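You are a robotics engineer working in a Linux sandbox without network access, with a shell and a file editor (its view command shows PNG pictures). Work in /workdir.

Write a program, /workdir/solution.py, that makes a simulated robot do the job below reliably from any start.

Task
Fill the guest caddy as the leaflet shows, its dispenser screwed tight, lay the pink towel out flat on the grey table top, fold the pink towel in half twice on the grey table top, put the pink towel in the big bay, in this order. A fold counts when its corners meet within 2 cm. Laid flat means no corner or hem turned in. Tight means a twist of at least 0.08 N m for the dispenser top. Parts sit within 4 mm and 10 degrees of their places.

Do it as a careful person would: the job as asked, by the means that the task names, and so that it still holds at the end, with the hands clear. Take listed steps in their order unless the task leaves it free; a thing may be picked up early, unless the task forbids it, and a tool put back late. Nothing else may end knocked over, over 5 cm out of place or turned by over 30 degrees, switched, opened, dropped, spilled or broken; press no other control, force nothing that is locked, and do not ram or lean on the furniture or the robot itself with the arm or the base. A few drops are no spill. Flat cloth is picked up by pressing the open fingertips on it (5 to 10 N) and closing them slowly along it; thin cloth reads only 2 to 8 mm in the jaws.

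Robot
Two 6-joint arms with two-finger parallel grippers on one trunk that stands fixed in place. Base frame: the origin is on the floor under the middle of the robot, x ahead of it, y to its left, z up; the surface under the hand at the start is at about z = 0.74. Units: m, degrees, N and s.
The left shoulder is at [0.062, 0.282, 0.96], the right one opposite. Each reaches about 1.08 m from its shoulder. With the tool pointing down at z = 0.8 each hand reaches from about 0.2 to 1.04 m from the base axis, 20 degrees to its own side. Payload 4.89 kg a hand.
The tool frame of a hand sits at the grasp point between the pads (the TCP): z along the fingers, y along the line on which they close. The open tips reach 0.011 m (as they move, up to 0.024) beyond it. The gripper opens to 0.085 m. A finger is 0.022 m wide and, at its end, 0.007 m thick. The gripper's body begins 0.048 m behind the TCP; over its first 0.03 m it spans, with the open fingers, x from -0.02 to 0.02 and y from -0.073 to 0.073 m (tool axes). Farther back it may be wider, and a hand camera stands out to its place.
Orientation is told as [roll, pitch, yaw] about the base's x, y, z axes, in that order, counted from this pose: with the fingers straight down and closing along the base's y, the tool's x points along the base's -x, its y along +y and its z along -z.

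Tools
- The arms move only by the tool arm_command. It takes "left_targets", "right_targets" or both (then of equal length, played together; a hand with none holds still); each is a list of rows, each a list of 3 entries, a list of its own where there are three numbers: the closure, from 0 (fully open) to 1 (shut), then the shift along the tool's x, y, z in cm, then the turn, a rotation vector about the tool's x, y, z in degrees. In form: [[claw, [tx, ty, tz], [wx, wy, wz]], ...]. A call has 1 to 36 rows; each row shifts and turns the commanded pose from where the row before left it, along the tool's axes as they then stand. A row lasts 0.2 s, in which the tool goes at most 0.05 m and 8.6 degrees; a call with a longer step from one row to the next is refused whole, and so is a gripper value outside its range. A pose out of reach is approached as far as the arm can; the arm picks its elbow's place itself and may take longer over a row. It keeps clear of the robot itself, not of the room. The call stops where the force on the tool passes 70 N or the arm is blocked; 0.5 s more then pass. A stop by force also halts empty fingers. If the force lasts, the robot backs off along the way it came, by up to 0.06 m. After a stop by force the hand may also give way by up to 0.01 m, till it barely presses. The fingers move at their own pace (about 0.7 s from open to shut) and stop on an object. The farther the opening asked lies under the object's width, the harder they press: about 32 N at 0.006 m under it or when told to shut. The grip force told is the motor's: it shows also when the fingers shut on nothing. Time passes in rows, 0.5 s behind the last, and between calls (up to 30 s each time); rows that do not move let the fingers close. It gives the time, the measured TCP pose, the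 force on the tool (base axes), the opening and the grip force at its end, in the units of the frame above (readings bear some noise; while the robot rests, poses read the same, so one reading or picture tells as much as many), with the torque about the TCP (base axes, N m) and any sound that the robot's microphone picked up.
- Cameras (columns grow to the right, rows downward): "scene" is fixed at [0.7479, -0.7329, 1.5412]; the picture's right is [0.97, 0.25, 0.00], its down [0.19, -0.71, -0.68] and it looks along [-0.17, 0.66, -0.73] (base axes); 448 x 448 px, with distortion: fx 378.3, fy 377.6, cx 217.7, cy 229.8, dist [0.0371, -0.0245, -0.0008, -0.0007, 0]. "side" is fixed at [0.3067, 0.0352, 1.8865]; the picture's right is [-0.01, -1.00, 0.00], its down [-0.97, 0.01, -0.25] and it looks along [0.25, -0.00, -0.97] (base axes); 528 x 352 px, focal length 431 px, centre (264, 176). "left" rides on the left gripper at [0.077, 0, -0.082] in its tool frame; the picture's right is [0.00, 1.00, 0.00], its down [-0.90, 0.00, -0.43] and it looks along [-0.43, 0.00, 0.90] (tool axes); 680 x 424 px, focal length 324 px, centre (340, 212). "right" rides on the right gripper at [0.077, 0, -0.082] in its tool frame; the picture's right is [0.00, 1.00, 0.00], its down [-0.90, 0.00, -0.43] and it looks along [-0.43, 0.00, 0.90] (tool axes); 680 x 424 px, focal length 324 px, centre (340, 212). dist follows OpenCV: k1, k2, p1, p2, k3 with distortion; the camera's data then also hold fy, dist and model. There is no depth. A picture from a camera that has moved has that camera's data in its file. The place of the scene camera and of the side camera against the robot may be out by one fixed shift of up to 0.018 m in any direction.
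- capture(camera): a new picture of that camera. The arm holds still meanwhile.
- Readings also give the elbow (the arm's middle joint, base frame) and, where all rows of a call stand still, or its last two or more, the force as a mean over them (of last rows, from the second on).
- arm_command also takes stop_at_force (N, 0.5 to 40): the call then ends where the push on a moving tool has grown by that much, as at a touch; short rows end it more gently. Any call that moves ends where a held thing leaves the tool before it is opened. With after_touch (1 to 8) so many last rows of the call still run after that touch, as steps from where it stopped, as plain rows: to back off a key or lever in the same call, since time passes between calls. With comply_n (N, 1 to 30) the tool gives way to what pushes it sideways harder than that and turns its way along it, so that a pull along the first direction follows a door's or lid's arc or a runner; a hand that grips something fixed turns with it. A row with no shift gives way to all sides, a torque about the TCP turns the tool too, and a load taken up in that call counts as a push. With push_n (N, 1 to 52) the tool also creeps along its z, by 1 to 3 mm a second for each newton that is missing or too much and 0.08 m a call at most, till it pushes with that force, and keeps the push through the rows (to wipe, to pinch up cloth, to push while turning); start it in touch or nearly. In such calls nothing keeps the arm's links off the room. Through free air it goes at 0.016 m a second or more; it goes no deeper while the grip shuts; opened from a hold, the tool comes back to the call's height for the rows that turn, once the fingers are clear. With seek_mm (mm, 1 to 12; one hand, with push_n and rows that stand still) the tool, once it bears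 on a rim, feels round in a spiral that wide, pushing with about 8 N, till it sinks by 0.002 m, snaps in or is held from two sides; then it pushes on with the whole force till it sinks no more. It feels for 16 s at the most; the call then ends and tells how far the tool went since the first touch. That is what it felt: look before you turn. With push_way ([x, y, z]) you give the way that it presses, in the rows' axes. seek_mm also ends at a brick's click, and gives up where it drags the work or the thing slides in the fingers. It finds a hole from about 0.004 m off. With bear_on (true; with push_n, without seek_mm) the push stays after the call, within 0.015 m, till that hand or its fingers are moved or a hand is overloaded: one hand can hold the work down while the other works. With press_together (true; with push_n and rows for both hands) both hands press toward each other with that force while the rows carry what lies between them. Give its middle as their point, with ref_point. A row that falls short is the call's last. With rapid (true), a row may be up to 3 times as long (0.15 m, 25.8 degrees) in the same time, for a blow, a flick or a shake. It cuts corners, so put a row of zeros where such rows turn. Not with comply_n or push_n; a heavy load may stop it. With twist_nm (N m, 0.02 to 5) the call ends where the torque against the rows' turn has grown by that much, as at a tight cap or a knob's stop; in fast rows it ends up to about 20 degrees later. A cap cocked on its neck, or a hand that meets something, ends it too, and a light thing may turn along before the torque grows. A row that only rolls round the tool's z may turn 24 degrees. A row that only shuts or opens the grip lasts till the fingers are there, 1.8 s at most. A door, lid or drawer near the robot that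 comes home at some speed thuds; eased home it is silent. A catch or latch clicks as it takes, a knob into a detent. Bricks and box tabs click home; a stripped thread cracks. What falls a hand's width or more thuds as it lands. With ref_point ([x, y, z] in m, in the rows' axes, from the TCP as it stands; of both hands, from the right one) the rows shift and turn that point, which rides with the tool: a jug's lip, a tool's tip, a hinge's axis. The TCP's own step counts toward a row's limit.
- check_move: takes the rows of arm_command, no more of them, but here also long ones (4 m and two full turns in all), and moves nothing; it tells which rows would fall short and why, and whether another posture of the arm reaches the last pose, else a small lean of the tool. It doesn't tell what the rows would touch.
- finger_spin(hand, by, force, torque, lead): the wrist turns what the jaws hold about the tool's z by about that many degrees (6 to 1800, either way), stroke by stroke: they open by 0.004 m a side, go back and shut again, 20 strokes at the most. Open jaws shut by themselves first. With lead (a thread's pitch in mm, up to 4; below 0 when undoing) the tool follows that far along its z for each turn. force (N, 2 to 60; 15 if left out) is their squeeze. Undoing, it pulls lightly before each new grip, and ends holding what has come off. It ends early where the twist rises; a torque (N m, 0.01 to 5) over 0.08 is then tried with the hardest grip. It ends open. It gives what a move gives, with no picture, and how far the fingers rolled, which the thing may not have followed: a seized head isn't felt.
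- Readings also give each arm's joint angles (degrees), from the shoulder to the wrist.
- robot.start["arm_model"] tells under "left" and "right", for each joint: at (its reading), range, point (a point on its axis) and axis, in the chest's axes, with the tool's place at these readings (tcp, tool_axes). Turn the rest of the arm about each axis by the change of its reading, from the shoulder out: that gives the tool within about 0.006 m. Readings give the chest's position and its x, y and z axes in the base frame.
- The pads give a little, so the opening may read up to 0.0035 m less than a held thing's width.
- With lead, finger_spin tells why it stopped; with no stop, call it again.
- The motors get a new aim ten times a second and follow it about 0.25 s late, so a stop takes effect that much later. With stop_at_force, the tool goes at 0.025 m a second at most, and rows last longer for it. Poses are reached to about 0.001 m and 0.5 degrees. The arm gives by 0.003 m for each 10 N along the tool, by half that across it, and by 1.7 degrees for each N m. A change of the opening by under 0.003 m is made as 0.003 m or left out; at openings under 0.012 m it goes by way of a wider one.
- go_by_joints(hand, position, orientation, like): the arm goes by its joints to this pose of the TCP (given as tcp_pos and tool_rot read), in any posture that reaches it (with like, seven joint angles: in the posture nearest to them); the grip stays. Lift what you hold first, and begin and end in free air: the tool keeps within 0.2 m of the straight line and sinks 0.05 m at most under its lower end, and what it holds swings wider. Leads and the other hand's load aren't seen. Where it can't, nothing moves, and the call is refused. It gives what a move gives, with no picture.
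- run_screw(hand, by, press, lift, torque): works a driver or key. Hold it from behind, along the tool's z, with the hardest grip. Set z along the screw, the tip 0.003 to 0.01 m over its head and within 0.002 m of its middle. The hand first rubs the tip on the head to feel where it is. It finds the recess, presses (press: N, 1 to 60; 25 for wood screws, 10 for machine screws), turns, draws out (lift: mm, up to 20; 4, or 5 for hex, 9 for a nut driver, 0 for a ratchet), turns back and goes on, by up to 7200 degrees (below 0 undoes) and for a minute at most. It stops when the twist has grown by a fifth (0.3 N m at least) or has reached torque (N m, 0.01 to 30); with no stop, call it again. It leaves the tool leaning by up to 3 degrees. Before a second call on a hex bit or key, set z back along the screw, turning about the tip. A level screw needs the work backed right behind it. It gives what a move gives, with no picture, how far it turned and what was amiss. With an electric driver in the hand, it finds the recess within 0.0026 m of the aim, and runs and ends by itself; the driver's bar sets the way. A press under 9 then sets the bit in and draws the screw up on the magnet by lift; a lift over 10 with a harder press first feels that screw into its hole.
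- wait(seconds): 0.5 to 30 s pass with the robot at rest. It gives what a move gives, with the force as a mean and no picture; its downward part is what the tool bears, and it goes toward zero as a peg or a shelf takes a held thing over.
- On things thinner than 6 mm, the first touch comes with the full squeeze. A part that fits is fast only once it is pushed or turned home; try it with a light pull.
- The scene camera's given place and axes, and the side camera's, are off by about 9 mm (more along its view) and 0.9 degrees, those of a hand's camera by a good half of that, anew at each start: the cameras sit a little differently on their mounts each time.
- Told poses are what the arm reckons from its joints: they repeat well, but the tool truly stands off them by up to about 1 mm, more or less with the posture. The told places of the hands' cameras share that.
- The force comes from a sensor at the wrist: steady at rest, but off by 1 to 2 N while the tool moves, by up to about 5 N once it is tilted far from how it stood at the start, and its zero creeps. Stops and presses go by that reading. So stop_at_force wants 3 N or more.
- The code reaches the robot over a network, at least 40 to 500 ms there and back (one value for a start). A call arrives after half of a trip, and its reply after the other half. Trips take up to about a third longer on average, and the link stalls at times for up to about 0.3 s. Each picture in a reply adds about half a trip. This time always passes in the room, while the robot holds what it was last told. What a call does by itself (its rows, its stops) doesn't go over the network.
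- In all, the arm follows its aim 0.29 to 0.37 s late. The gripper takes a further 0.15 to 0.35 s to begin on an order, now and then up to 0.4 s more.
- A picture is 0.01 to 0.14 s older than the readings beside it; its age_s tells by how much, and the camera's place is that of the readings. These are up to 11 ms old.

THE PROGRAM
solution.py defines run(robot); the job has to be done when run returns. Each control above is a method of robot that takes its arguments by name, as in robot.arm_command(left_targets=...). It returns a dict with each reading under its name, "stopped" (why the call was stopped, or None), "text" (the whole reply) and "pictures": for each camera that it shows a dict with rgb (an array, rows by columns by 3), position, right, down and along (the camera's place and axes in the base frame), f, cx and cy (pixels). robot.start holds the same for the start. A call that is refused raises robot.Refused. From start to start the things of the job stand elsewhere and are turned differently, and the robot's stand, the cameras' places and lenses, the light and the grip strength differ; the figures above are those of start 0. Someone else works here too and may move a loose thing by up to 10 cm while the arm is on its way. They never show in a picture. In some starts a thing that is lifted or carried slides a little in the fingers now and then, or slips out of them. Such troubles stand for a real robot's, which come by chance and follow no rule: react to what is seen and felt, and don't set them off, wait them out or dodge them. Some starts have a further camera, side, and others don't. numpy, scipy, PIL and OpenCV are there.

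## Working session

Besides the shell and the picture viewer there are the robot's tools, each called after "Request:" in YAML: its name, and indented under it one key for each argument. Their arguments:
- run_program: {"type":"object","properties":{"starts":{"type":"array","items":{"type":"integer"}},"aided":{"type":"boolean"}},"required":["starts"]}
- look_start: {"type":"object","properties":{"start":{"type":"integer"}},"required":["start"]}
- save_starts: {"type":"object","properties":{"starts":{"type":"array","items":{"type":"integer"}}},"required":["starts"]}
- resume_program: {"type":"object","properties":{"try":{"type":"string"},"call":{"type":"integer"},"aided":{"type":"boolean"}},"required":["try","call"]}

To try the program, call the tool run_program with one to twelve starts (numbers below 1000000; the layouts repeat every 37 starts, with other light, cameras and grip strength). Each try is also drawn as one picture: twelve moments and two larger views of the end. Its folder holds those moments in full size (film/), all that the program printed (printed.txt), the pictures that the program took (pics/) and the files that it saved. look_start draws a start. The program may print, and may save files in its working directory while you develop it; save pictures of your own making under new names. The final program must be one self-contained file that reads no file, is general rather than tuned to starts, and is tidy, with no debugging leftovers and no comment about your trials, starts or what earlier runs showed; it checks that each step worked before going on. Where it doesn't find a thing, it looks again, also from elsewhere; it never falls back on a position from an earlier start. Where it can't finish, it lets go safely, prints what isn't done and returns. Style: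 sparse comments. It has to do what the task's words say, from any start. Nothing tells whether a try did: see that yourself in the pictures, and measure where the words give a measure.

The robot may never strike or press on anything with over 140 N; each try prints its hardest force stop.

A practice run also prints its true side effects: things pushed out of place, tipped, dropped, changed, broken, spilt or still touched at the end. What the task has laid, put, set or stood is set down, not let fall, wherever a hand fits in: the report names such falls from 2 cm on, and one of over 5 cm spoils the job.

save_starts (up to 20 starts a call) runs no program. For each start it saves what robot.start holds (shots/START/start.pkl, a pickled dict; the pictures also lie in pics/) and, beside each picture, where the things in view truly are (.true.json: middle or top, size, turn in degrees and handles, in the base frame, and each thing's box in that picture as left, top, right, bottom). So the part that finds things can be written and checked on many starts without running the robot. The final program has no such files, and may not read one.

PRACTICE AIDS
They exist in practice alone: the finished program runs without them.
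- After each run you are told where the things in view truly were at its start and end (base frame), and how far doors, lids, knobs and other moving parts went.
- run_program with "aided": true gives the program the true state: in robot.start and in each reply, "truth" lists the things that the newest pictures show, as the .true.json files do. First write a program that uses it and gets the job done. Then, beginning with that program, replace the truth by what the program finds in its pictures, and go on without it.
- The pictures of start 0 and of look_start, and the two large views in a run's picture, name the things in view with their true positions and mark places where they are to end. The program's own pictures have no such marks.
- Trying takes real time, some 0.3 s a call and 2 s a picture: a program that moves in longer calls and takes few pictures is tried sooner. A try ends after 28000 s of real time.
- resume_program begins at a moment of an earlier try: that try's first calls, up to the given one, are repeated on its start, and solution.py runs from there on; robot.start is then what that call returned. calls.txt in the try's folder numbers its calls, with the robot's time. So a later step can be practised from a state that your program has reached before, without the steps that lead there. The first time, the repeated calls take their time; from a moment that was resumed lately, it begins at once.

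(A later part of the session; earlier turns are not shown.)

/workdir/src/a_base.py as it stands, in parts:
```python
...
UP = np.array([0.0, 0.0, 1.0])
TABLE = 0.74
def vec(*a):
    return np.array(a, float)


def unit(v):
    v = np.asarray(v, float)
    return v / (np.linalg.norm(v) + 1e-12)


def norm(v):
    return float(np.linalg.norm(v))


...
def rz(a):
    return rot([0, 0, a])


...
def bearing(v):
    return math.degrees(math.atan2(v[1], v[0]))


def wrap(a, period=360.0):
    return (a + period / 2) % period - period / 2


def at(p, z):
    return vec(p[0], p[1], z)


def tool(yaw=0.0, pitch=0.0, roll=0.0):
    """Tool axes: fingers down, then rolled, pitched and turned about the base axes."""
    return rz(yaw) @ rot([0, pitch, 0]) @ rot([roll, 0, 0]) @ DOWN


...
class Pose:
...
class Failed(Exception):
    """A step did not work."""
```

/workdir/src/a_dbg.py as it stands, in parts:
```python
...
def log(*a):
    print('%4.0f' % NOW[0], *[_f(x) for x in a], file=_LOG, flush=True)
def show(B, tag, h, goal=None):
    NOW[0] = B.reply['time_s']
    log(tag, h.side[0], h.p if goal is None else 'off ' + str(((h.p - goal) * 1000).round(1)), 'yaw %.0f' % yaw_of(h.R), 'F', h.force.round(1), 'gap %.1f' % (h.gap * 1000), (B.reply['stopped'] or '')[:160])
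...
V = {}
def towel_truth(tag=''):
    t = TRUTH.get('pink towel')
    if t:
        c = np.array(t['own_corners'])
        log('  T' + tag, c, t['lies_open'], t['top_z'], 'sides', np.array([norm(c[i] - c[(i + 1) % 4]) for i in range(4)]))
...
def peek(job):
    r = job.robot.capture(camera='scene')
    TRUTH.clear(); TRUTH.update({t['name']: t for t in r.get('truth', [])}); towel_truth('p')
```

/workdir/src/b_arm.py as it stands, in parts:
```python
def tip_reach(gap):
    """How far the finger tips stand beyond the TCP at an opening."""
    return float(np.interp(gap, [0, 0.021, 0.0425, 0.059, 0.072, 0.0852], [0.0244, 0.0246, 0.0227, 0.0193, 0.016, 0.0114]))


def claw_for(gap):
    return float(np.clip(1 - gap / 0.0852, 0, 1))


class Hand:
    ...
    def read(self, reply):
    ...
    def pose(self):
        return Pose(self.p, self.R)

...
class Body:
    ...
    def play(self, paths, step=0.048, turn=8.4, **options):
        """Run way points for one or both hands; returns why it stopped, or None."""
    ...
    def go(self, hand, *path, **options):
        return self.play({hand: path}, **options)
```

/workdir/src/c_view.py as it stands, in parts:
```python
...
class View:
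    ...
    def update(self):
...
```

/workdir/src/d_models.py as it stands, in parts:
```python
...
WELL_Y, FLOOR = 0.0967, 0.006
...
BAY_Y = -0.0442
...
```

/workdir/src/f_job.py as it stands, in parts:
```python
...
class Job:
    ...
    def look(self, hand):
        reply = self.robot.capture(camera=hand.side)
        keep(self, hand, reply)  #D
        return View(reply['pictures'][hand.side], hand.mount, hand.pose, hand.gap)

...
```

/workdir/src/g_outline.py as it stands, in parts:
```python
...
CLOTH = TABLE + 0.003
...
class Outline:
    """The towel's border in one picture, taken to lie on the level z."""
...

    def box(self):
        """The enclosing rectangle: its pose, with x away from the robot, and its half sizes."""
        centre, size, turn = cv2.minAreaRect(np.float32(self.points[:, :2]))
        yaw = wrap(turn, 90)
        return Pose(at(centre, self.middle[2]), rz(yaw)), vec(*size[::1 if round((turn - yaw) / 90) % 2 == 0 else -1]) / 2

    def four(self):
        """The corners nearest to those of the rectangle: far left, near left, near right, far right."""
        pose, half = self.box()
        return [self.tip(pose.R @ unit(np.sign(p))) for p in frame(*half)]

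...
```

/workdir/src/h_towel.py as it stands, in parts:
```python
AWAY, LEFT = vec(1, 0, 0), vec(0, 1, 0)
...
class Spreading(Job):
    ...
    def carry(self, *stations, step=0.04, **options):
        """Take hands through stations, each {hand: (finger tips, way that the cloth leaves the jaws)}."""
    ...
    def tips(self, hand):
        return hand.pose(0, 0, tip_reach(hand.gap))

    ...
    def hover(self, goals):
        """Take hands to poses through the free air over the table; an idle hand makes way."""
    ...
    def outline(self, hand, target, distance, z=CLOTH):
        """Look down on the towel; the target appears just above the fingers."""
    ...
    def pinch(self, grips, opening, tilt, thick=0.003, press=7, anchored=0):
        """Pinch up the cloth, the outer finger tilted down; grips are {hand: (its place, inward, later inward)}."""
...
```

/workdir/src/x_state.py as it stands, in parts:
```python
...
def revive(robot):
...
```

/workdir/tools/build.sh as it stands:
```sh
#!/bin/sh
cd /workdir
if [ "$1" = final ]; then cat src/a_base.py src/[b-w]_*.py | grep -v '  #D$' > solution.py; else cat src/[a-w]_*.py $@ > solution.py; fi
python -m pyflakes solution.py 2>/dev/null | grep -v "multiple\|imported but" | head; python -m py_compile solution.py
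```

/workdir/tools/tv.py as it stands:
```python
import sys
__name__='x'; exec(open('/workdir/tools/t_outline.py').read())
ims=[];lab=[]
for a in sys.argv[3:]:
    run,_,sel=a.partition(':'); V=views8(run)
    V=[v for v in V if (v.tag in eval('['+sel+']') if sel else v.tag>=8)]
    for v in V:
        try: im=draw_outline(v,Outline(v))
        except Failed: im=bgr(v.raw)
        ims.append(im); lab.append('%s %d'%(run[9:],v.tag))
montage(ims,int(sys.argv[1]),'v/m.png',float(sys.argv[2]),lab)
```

```bash
cd /workdir; python - <<'E'
s=open('src/g_outline.py').read()
s=s.replace('''    def box(self):''','''    def beyond(self, place, way):
        """How far the border that faces this way lies beyond a place, or None."""
        facing = np.cross(np.roll(self.points, -3, axis=0) - np.roll(self.points, 3, axis=0), UP) @ way > 0.0105
        offsets = self.points - at(place, self.middle[2])
        near = self.real & facing & (np.abs(offsets @ way) < 0.035) & (np.abs(offsets @ np.cross(UP, way)) < 0.04)
        return np.median(offsets[near] @ way) if near.sum() > 6 else None

    def box(self):''')
open('src/g_outline.py','w').write(s)
E
cat > src/i_fold.py <<'E'


class Folding(Spreading):
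    """Folding the towel and putting it away."""

    def fold_over(self, spans, layers, P):
        """Pinch an edge and lay it on the opposite one; spans are {hand: (point on the edge, point opposite)}."""
        ways = {h: unit(q - p) for h, (p, q) in spans.items()}
        thick, opening = 0.003 * layers, P['open']
        if not self.pinch({h: (p + P['edge'] * ways[h], ways[h], ways[h]) for h, (p, _) in spans.items()}, opening, P['tilt'], thick, P['press'], 1):
            raise Failed('a pinch missed')
        peek(self)  #D
        starts = {h: at(self.tips(h) - P['tug'] * ways[h], TABLE + thick) for h in spans}
        ends = {h: at(q - (P['tug'] + P['edge'] + opening + P['short']) * ways[h], TABLE + thick + P['high']) for h, (_, q) in spans.items()}
        height = P['arch'] * np.mean([norm(ends[h] - starts[h]) for h in spans])

        def arc(*angles):
            return [{h: (p + (ends[h] - p) * (1 - math.cos(a)) / 2 + height * math.sin(a) * UP, ways[h]) for h, p in starts.items()}
                    for a in np.radians(angles)]

        self.carry({h: (self.tips(h) + 0.008 * UP, ways[h]) for h in spans}, *arc(8, 25, 45, 70, 95), step=0.015)
        for h, (_, q) in spans.items():
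            off = Outline(self.look(h), TABLE + thick).beyond(q - P['tug'] * ways[h], ways[h])
            ends[h] = ends[h] + (off or 0) * ways[h]
            towel_truth('mid'); log('off', off, ends[h])  #D
        self.carry(*arc(120, 150, 180), step=0.015)
        for h in spans: self.look(h); towel_truth('end')  #D
        self.body.play({h: [(None, None, claw_for(P['free']))] * 5 + [(h.p + d * ways[h] + z * UP,) for d, z in P['sweep']] for h in spans}, step=0.012)

    def fold(self, flat):
        far_left, near_left, near_right, far_right = (c.tip for c in flat.four())
        y = unit(near_left - near_right) * V['inset']
        self.fold_over({self.left: (far_left - y, near_left - y), self.right: (far_right + y, near_right + y)}, 1, V['f1'])
        return self.outline(self.right, flat.middle - 0.06 * AWAY, 0.4, CLOTH + 0.003)

    def fold_again(self, strip):
        far_left, near_left, near_right, far_right = (c.tip for c in strip.four())
        right, left = (near + unit(far - near) * V['near'] for near, far in ((near_right, far_right), (near_left, far_left)))
        self.fold_over({self.right: (right, left)}, 2, V['f2'])
        return self.outline(self.left, 0.75 * left + 0.25 * right, 0.3, CLOTH + 0.006)

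    def stow(self, packet):
        hand, room, (pose, half), P = self.left, self.room, packet.box(), V['f3']
        o, bay, way = P['open'], room.caddy(0, BAY_Y, FLOOR), pose.R[:, 1]
        self.pinch({hand: (pose(0, P['edge'] - half[1], 0), way, way)}, o, P['tilt'], 0.016, P['press'], 1)
        peek(self)  #D
        start, hang = self.tips(hand), 2 * half[1] - o - P['edge']
        end = pose(0, half[1], 0)
        turned = -room.caddy.R[:, 0]
        high = TABLE + hang + 0.065
        self.carry(*[{hand: (at(start + d * hang * way, TABLE + 0.01 + z * hang), way)} for d, z in ((0.03, 0.2), (0.25, 0.6), (0.7, 0.95))],
                   {hand: (at(end - 0.02 * way, high), way)}, step=0.02)
        peek(self)  #D
        foot = bay + half[1] * turned
        self.carry({hand: (at(foot - 0.02 * turned, high), turned)}, step=0.03)
        peek(self)  #D
        self.carry(*[{hand: (foot - turned * d + z * UP, turned)} for d, z in
                     ((0.02, hang + 0.025), (0.035, hang), (0.45 * hang, 0.72 * hang), (0.8 * hang, 0.36 * hang), (hang, 0.012))], step=0.015)
        self.look(hand); towel_truth('down')  #D
        self.body.go(hand, *[(None, None, claw_for(P['free']))] * 5, *[(hand.p - d * turned + z * UP,) for d, z in P['sweep']], step=0.012)
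        self.outline(hand, bay, 0.3, CLOTH + 0.012)
E
cat > src/x_fold.py <<'E'

def nudge(job, shift):
    hand, room = job.left, job.room
    R = tool(90 + room.caddy.yaw); p = room.caddy(0, 0.0446 - 0.011, FLOOR + 0.008 + tip_reach(0.085))
    job.hover({hand: (Pose(p + (0, -0.008, 0.04), R), 0.0)})
    job.body.go(hand, (p + (0, -0.008, 0),), step=0.014)
    job.body.go(hand, (p + (0, shift, 0),), step=0.005, stop_at_force=25)
    show(job.body, 'nudge', hand)
    job.body.go(hand, (hand.p - (0, 0.006, 0),), (hand.p + (0, -0.006, 0.06),))
    room.caddy = room.caddy + shift * LEFT
def run(robot):
    job = revive(robot)
    job.centre = vec(0.598, -0.133, 0.74); job.near, job.far = 0.415, 0.781
    sweep = [(0.01, 0.006), (0.025, 0.025), (0.025, 0.07)]
    V.update(inset=0.018, near=0.055,
             f1=dict(edge=0.006, open=0.036, tilt=0, press=7, tug=0.015, short=0.017, arch=0.42, high=0.008, free=0.024, sweep=sweep),
             f2=dict(edge=0.009, open=0.052, tilt=0, press=10, tug=0.015, short=-0.006, arch=0.38, high=0.014, free=0.034, sweep=sweep),
             f3=dict(open=0.055, edge=0, tilt=6, press=10, free=0.04, sweep=sweep))
    try:
        nudge(job, 0.025)
        job.stow(job.fold_again(job.fold(job.outline(job.right, job.centre, 0.52))))
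    except Failed as e:
        log('END', e)
E
tools/build.sh src/x_state.py src/x_fold.py
```

```text
(no output)
```

Request:
resume_program:
  try: "013_start107"
  call: 59
  aided: true

```text
start 107: the program ran to its end; ended at 242 s after 47 calls; force stops 0; side effects: none; picture: runs/016_start107/film.png
truly, at the start (base frame, m): square dispenser bottle middle [0.522, -0.487, 0.794], turned 77.0 degrees; round guest jar middle [0.616, -0.445, 0.779], turned 93.0 degrees; wooden jar lid middle [0.616, -0.355, 0.763], turned 93.0 degrees; oblong soap holder middle [0.793, -0.347, 0.757], turned 65.0 degrees; yellow guest soap middle [0.698, -0.464, 0.764], turned -96.0 degrees; dispenser top middle [0.43, -0.325, 0.762], turned -155.0 degrees; pink towel middle [0.618, -0.184, 0.759], its own corners [[0.652, -0.306, 0.745], [0.736, -0.185, 0.743], [0.746, -0.079, 0.744], [0.601, -0.272, 0.794]], 32% lying open; grey table top top [0.795, -0.05, 0.74], turned -90.0 degrees; big bay top [0.595, 0.186, 0.746], turned -90.0 degrees; guest caddy middle [0.595, 0.23, 0.755], turned -90.0 degrees; guest set board middle [0.608, -0.401, 0.782], turned -87.0 degrees; caddy leaflet middle [0.907, -0.043, 0.873], turned -77.0 degrees
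truly, at the end (base frame, m): square dispenser bottle middle [0.514, -0.517, 0.794], turned 73.0 degrees; round guest jar middle [0.611, -0.483, 0.779], turned 90.0 degrees; wooden jar lid middle [0.616, -0.393, 0.763], turned 90.0 degrees; oblong soap holder middle [0.79, -0.384, 0.757], turned 80.0 degrees; yellow guest soap middle [0.692, -0.505, 0.764], turned -98.0 degrees; dispenser top middle [0.438, -0.322, 0.753], turned -20.0 degrees; pink towel middle [0.599, 0.206, 0.763], its own corners [[0.495, 0.209, 0.749], [0.496, 0.15, 0.756], [0.518, 0.144, 0.749], [0.512, 0.178, 0.755]], 25% lying open; grey table top top [0.795, -0.05, 0.74], turned -90.0 degrees; big bay top [0.595, 0.209, 0.746], turned -90.0 degrees; guest caddy middle [0.595, 0.253, 0.755], turned -90.0 degrees; guest set board middle [0.606, -0.438, 0.782], turned -90.0 degrees; caddy leaflet middle [0.907, -0.043, 0.873], turned -77.0 degrees; blue t-shirt middle [0.783, -0.656, 0.772], its own corners (two of the hem, then the upper outer ends) [[0.704, -0.66, 0.741], [0.776, -0.652, 0.741], [0.832, -0.754, 0.741], [0.728, -0.579, 0.741]], the middle of its top edge [0.867, -0.679, 0.745], 21% lying open
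```

```bash
cd /workdir; grep -v "carry\|pic \|lever" runs/016_start107/log.txt | cut -c1-170 | uniq; python tools/tv.py 4 0.56 "016_start107:*range(20)" 2>&1 | tail -1
```

```text
 147 nudge l [0.595,0.286,0.766] yaw 90 F [-0.9,-4.4,2.2] gap 85.0 
 152   T [[0.722,-0.334,0.744],[0.451,-0.332,0.743],[0.451,0.077,0.743],[0.722,0.073,0.743]] 0.990 0.757 sides [0.271,0.409,0.271,0.407]
 152   O [0.584,-0.131] -0.2 [0.279,0.421] area 1.028 whole FLAT [0.449,-0.334]:0.8 [0.722,-0.338]:0.8 [0.722,0.073]:0.9 [0.451,0.08]:0.9
 161 press l off [ 0.1  0.2 -4.5] yaw 89 F [-1.4,0.8,4.9] gap 35.9 
 161 press r off [-0.2  0.4 -4.4] yaw -91 F [0.0,-0.3,5.2] gap 36.3 
 163 pinch l off [-16.1  -0.   -2.2] yaw 89 F [1.6,0.1,8.5] gap 3.5 
 163 pinch r off [-16.6   1.   -3. ] yaw -91 F [3.2,0.5,6.4] gap 5.5 
 163   Tp [[0.686,-0.337,0.741],[0.456,-0.333,0.743],[0.468,0.082,0.743],[0.7,0.063,0.742]] 0.910 0.757 sides [0.23,0.415,0.233,0.4]
 167   Tmid [[0.602,-0.336,0.813],[0.465,-0.334,0.743],[0.469,0.081,0.743],[0.616,0.065,0.802]] 0.600 0.827 sides [0.154,0.415,0.159,0.401]
 167 off 0.003 [0.522,0.06,0.751]
 167   Tmid [[0.602,-0.336,0.813],[0.465,-0.334,0.743],[0.469,0.081,0.743],[0.616,0.065,0.802]] 0.600 0.827 sides [0.154,0.415,0.159,0.401]
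 167 off 0.004 [0.519,-0.317,0.751]
 170   Tend [[0.52,-0.334,0.749],[0.465,-0.331,0.743],[0.469,0.081,0.743],[0.54,0.065,0.754]] 0.500 0.770 sides [0.055,0.412,0.074,0.4]
 180   T [[0.525,-0.334,0.76],[0.466,-0.333,0.743],[0.467,0.078,0.743],[0.51,0.075,0.756]] 0.500 0.763 sides [0.061,0.411,0.045,0.409]
 180   O [0.528,-0.129] 1.7 [0.139,0.434] area 0.506 whole  [0.465,-0.329]:1.5 [0.597,-0.341]:1.7 [0.586,0.085]:2.1 [0.467,0.078]:1.1
 187 press r off [ 0.5 -0.2 -2.8] yaw -0 F [-0.7,0.1,6.7] gap 52.6 
 190 pinch r off [ 1.6 24.6  1.4] yaw -0 F [0.5,-3.7,10.8] gap 5.9 
 190   Tp [[0.527,-0.294,0.747],[0.471,-0.289,0.752],[0.467,0.078,0.743],[0.51,0.074,0.756]] 0.460 0.769 sides [0.056,0.367,0.045,0.369]
 195   Tmid [[0.527,-0.144,0.858],[0.466,-0.13,0.855],[0.467,0.078,0.743],[0.51,0.074,0.756]] 0.310 0.878 sides [0.063,0.236,0.045,0.241]
 195 off 0.019 [0.521,0.031,0.76]
 199   Tend [[0.529,0.012,0.764],[0.468,0.023,0.766],[0.469,0.083,0.743],[0.515,0.075,0.759]] 0.240 0.809 sides [0.062,0.064,0.049,0.065]
 208   T [[0.52,0.1,0.743],[0.469,0.079,0.76],[0.46,0.072,0.743],[0.5,0.071,0.754]] 0.250 0.790 sides [0.058,0.02,0.041,0.037]
 208   O [0.527,-0.012] -2.8 [0.144,0.237] area 0.266 whole  [0.449,-0.128]:1.4 [0.593,-0.118]:1.0 [0.605,0.088]:1.0 [0.508,0.106]:3.0 [0.465,0.081]:2.9
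 215 press l off [ 0.5  1.2 -6.9] yaw -3 F [-0.8,0.0,4.2] gap 55.8 
 218 pinch l off [ 1.6 26.9  0.5] yaw -2 F [0.7,-2.4,10.8] gap 13.3 
 218   Tp [[0.521,0.103,0.743],[0.47,0.082,0.759],[0.461,0.077,0.743],[0.501,0.075,0.754]] 0.220 0.787 sides [0.057,0.019,0.042,0.036]
 223   Tp [[0.524,0.093,0.798],[0.468,0.107,0.826],[0.469,0.075,0.792],[0.512,0.091,0.81]] 0.090 1.010 sides [0.064,0.047,0.049,0.017]
 226   Tp [[0.492,0.199,0.802],[0.476,0.146,0.829],[0.504,0.147,0.797],[0.497,0.192,0.813]] 0.100 1.015 sides [0.062,0.043,0.048,0.014]
 232   Tdown [[0.495,0.209,0.749],[0.496,0.151,0.755],[0.517,0.145,0.749],[0.512,0.179,0.756]] 0.230 0.790 sides [0.058,0.023,0.035,0.035]
 242   T [[0.495,0.209,0.749],[0.496,0.15,0.756],[0.518,0.144,0.749],[0.512,0.178,0.755]] 0.250 0.786 sides [0.059,0.024,0.035,0.036]
 242   O [0.599,0.207] 0.5 [0.223,0.144] area 0.263 cut  [0.492,0.147]:1.4 [0.711,0.141]:1.0 [0.69,0.282]:1.0
```

View /workdir/v/m.png

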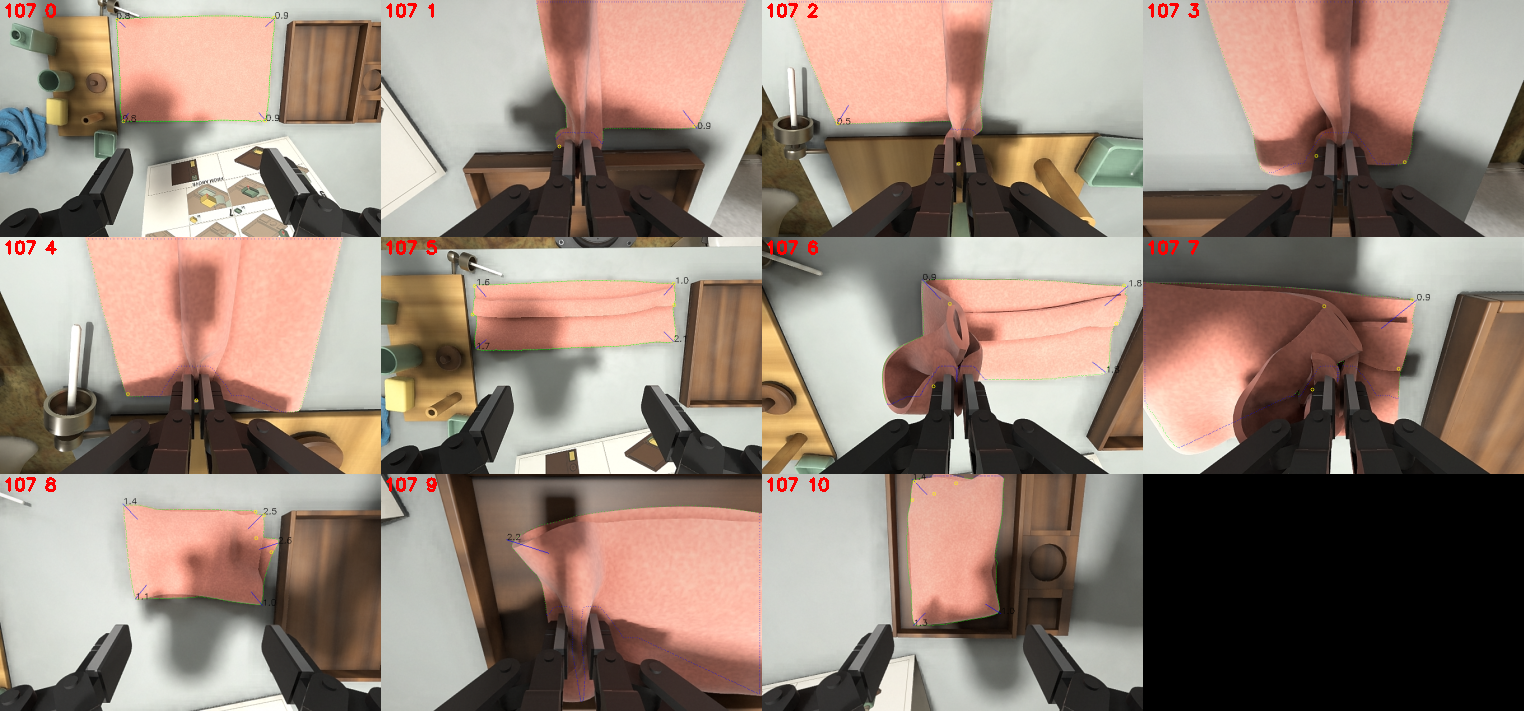

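```bash
cd /workdir; cat > src/x_f1.py <<'E'

def f1(self, P):
    flat = self.outline(self.right, self.centre, 0.52)
    fl, nl, nr, fr = (c.tip for c in flat.four())
    y = unit(nl - nr); x = np.cross(y, UP)
    grips, ends, qs = {}, {}, {}
    m = P['edge'] + P['open']
    for h, p, q in ((self.left, fl, nl), (self.right, fr, nr)):
        a = math.radians(P['angle']); inward = -x * math.cos(a) - h.sign * y * math.sin(a)
        a = math.radians(P['later']); later = -x * math.cos(a) - h.sign * y * math.sin(a)
        start = p - h.sign * y * P['iy'] - x * P['ix'] + inward * P['edge']
        grips[h] = (start, inward, unit(inward + later))
        held = start + inward * P['open'] - p
        ends[h] = q + held - 2 * (held @ x) * x + (P['tug'] + P['short']) * x + h.sign * y * P['out']
        ends[h] = (at(ends[h], TABLE + 0.003 + P['high']), inward, later); qs[h] = q - h.sign * 0.03 * y
    if not self.pinch(grips, P['open'], 0, 0.003, 7, 1): return
    peek(self)
    starts = {h: at(self.tips(h) + P['tug'] * x + h.sign * y * P['out'], TABLE + 0.003) for h in grips}
    height = 0.42 * np.mean([norm(ends[h][0] - starts[h]) for h in grips])
    def arc(*angles):
        return [{h: (p + (ends[h][0] - p) * t + height * math.sin(a) * UP, rz(t * wrap(bearing(ends[h][2]) - bearing(ends[h][1]))) @ ends[h][1] - UP * math.tan(math.radians(P['lean'] * t))) for h, p in starts.items()}
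                for a in np.radians(angles) for t in [(1 - math.cos(a)) / 2]]
    self.carry({h: (self.tips(h) + 0.008 * UP, grips[h][1]) for h in grips}, *arc(8, 25, 45, 70, 95), step=0.015)
    peek(self)
    self.carry(*arc(120, 150, 180), step=0.015)
    log('hands', self.tips(self.left), self.tips(self.right))
    for h in grips: self.look(h); towel_truth('end')
    self.body.play({h: [(None, None, claw_for(P['free']))] * 5 + [(h.p - d * x + h.sign * y * e + z * UP,) for d, e, z in P['sweep']] for h in grips}, step=0.012)
    self.outline(self.right, flat.middle - 0.06 * AWAY, 0.4, CLOTH + 0.003)
def run(robot):
    job = revive(robot)
    job.centre = vec(0.598, -0.133, 0.74); job.near, job.far = 0.415, 0.781
    B = dict(edge=0.006, open=0.036, angle=0, later=0, ix=0, iy=0.018, tug=0.015, short=0.012, out=0.003, high=0.008, lean=0, free=0.024,
             sweep=[(0.02, 0, 0.003), (0.05, 0, 0.01), (0.06, 0, 0.06)])
    P = dict(B, **[dict(lean=30, high=0.012), dict(), dict(edge=0.004, open=0.024, lean=20),
                   dict(angle=45, later=135, iy=0, edge=0.008, short=0, sweep=[(0.015, 0.015, 0.003), (0.035, 0.035, 0.025), (0.035, 0.035, 0.06)])][KK])
    log(P)
    f1(job, P)
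E
cat > tools/k.sh <<'E'
#!/bin/sh
cd /workdir; k=$1; shift; echo "KK = $k" > src/x_k.py; tools/build.sh src/x_k.py src/x_state.py $@; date
E
chmod +x tools/k.sh; tools/k.sh 0 src/x_f1.py
```

```text
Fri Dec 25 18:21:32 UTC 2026
```

Request:
resume_program:
  try: "013_start107"
  call: 59
  aided: true

```text
start 107: the program ran to its end; ended at 168 s after 16 calls; force stops 0; side effects: none; picture: runs/017_start107/film.png
truly, at the start (base frame, m): square dispenser bottle middle [0.522, -0.487, 0.794], turned 77.0 degrees; round guest jar middle [0.616, -0.445, 0.779], turned 93.0 degrees; wooden jar lid middle [0.616, -0.355, 0.763], turned 93.0 degrees; oblong soap holder middle [0.793, -0.347, 0.757], turned 65.0 degrees; yellow guest soap middle [0.698, -0.464, 0.764], turned -96.0 degrees; dispenser top middle [0.43, -0.325, 0.762], turned -155.0 degrees; pink towel middle [0.618, -0.184, 0.759], its own corners [[0.652, -0.306, 0.745], [0.736, -0.185, 0.743], [0.746, -0.079, 0.744], [0.601, -0.272, 0.794]], 32% lying open; grey table top top [0.795, -0.05, 0.74], turned -90.0 degrees; big bay top [0.595, 0.186, 0.746], turned -90.0 degrees; guest caddy middle [0.595, 0.23, 0.755], turned -90.0 degrees; guest set board middle [0.608, -0.401, 0.782], turned -87.0 degrees; caddy leaflet middle [0.907, -0.043, 0.873], turned -77.0 degrees
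truly, at the end (base frame, m): square dispenser bottle middle [0.514, -0.517, 0.794], turned 73.0 degrees; round guest jar middle [0.611, -0.483, 0.779], turned 90.0 degrees; wooden jar lid middle [0.616, -0.393, 0.763], turned 90.0 degrees; oblong soap holder middle [0.79, -0.384, 0.757], turned 80.0 degrees; yellow guest soap middle [0.692, -0.505, 0.764], turned -98.0 degrees; dispenser top middle [0.438, -0.322, 0.753], turned -20.0 degrees; pink towel middle [0.529, -0.122, 0.747], its own corners [[0.464, -0.322, 0.756], [0.464, -0.327, 0.743], [0.465, 0.082, 0.743], [0.48, 0.085, 0.75]], 51% lying open; grey table top top [0.795, -0.05, 0.74], turned -90.0 degrees; big bay top [0.595, 0.186, 0.746], turned -90.0 degrees; guest caddy middle [0.595, 0.23, 0.755], turned -90.0 degrees; caddy leaflet middle [0.907, -0.043, 0.873], turned -77.0 degrees; guest set board middle [0.606, -0.438, 0.782], turned -90.0 degrees
```

```bash
cd /workdir; tools/k.sh 2 src/x_f1.py
```

```text
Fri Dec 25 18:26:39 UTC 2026
```

Request:
resume_program:
  try: "013_start107"
  call: 59
  aided: true

```text
start 107: the program ran to its end; ended at 156 s after 8 calls; force stops 0; side effects: none; picture: runs/018_start107/film.png
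truly, at the start (base frame, m): square dispenser bottle middle [0.522, -0.487, 0.794], turned 77.0 degrees; round guest jar middle [0.616, -0.445, 0.779], turned 93.0 degrees; wooden jar lid middle [0.616, -0.355, 0.763], turned 93.0 degrees; oblong soap holder middle [0.793, -0.347, 0.757], turned 65.0 degrees; yellow guest soap middle [0.698, -0.464, 0.764], turned -96.0 degrees; dispenser top middle [0.43, -0.325, 0.762], turned -155.0 degrees; pink towel middle [0.618, -0.184, 0.759], its own corners [[0.652, -0.306, 0.745], [0.736, -0.185, 0.743], [0.746, -0.079, 0.744], [0.601, -0.272, 0.794]], 32% lying open; grey table top top [0.795, -0.05, 0.74], turned -90.0 degrees; big bay top [0.595, 0.186, 0.746], turned -90.0 degrees; guest caddy middle [0.595, 0.23, 0.755], turned -90.0 degrees; guest set board middle [0.608, -0.401, 0.782], turned -87.0 degrees; caddy leaflet middle [0.907, -0.043, 0.873], turned -77.0 degrees
truly, at the end (base frame, m): square dispenser bottle middle [0.514, -0.517, 0.794], turned 73.0 degrees; round guest jar middle [0.611, -0.483, 0.779], turned 90.0 degrees; wooden jar lid middle [0.616, -0.393, 0.763], turned 90.0 degrees; oblong soap holder middle [0.79, -0.384, 0.757], turned 80.0 degrees; yellow guest soap middle [0.692, -0.505, 0.764], turned -98.0 degrees; dispenser top middle [0.438, -0.322, 0.753], turned -20.0 degrees; pink towel middle [0.584, -0.129, 0.743], its own corners [[0.72, -0.333, 0.743], [0.453, -0.336, 0.743], [0.451, 0.077, 0.743], [0.722, 0.075, 0.743]], 99% lying open; grey table top top [0.795, -0.05, 0.74], turned -90.0 degrees; big bay top [0.595, 0.186, 0.746], turned -90.0 degrees; guest set board middle [0.606, -0.438, 0.782], turned -90.0 degrees; guest caddy middle [0.595, 0.23, 0.755], turned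 -90.0 degrees; caddy leaflet middle [0.907, -0.043, 0.873], turned -77.0 degrees; blue t-shirt middle [0.783, -0.656, 0.772], its own corners (two of the hem, then the upper outer ends) [[0.704, -0.66, 0.741], [0.776, -0.652, 0.741], [0.832, -0.754, 0.741], [0.728, -0.579, 0.741]], the middle of its top edge [0.867, -0.679, 0.745], 21% lying open
```

```bash
cd /workdir; tools/k.sh 3 src/x_f1.py
```

```text
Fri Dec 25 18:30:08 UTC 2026
```

Request:
resume_program:
  try: "013_start107"
  call: 59
  aided: true

```text
start 107: the program ran to its end; ended at 157 s after 8 calls; force stops 0; side effects: none; picture: runs/019_start107/film.png
truly, at the start (base frame, m): square dispenser bottle middle [0.522, -0.487, 0.794], turned 77.0 degrees; round guest jar middle [0.616, -0.445, 0.779], turned 93.0 degrees; wooden jar lid middle [0.616, -0.355, 0.763], turned 93.0 degrees; oblong soap holder middle [0.793, -0.347, 0.757], turned 65.0 degrees; yellow guest soap middle [0.698, -0.464, 0.764], turned -96.0 degrees; dispenser top middle [0.43, -0.325, 0.762], turned -155.0 degrees; pink towel middle [0.618, -0.184, 0.759], its own corners [[0.652, -0.306, 0.745], [0.736, -0.185, 0.743], [0.746, -0.079, 0.744], [0.601, -0.272, 0.794]], 32% lying open; grey table top top [0.795, -0.05, 0.74], turned -90.0 degrees; big bay top [0.595, 0.186, 0.746], turned -90.0 degrees; guest caddy middle [0.595, 0.23, 0.755], turned -90.0 degrees; guest set board middle [0.608, -0.401, 0.782], turned -87.0 degrees; caddy leaflet middle [0.907, -0.043, 0.873], turned -77.0 degrees
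truly, at the end (base frame, m): square dispenser bottle middle [0.514, -0.517, 0.794], turned 73.0 degrees; round guest jar middle [0.611, -0.483, 0.779], turned 90.0 degrees; wooden jar lid middle [0.616, -0.393, 0.763], turned 90.0 degrees; oblong soap holder middle [0.79, -0.384, 0.757], turned 80.0 degrees; yellow guest soap middle [0.692, -0.505, 0.764], turned -98.0 degrees; dispenser top middle [0.438, -0.322, 0.753], turned -20.0 degrees; pink towel middle [0.586, -0.131, 0.743], its own corners [[0.724, -0.332, 0.743], [0.454, -0.337, 0.743], [0.452, 0.075, 0.743], [0.72, 0.066, 0.744]], 98% lying open; grey table top top [0.795, -0.05, 0.74], turned -90.0 degrees; big bay top [0.595, 0.186, 0.746], turned -90.0 degrees; guest set board middle [0.606, -0.438, 0.782], turned -90.0 degrees; caddy leaflet middle [0.907, -0.043, 0.873], turned -77.0 degrees; guest caddy middle [0.595, 0.23, 0.755], turned -90.0 degrees; blue t-shirt middle [0.783, -0.656, 0.772], its own corners (two of the hem, then the upper outer ends) [[0.704, -0.66, 0.741], [0.776, -0.652, 0.741], [0.832, -0.754, 0.741], [0.728, -0.579, 0.741]], the middle of its top edge [0.867, -0.679, 0.745], 21% lying open
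```

```bash
cd /workdir; for r in 017 018 019; do grep -v "carry\|pic \|lever\|press" runs/${r}_start107/log.txt | cut -c1-150 | uniq | tail -n +4; echo; done; python tools/tv.py 3 0.56 017_start107:1,2,3 018_start107:1,2,3 019_start107:1,2,3 2>&1 | tail -1
```

```text
 152 pinch l off [-17.6  -0.4  -2.5] yaw 90 F [-0.3,0.1,9.3] gap 3.5 
 152 pinch r off [-17.9   0.5  -2.8] yaw -90 F [2.7,0.8,6.8] gap 6.2 
 152   Tp [[0.685,-0.336,0.741],[0.454,-0.335,0.743],[0.458,0.081,0.743],[0.697,0.067,0.742]] 0.940 0.757 sides [0.231,0.416,0.239,0.403]
 156   Tp [[0.6,-0.337,0.818],[0.463,-0.332,0.743],[0.469,0.083,0.743],[0.614,0.069,0.807]] 0.600 0.831 sides [0.156,0.415,0.159,0.406]
 159 hands [0.521,0.063,0.756] [0.518,-0.317,0.755]
 159   Tend [[0.519,-0.334,0.754],[0.465,-0.328,0.743],[0.467,0.083,0.743],[0.54,0.07,0.758]] 0.500 0.770 sides [0.055,0.411,0.076,0.405]
 168   T [[0.464,-0.322,0.756],[0.464,-0.327,0.743],[0.465,0.082,0.743],[0.48,0.085,0.75]] 0.510 0.764 sides [0.014,0.409,0.017,0.407]
 168   O [0.531,-0.12] 0.2 [0.143,0.44] area 0.528 whole  [0.46,-0.326]:0.7 [0.597,-0.341]:1.5 [0.598,0.097]:1.9

 152 pinch l off [-10.8   0.2  -4.4] yaw 90 F [1.0,-1.3,7.2] gap 0.0 
 152 pinch r off [-11.3   1.   -4. ] yaw -90 F [2.4,1.7,7.5] gap 3.1 

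 152 pinch l off [-12.2 -13.3  -3.8] yaw -46 F [-0.5,0.4,8.1] gap 3.9 
 152 pinch r off [-12.   12.2  -3.5] yaw 44 F [1.5,-2.0,7.5] gap 0.0 
```

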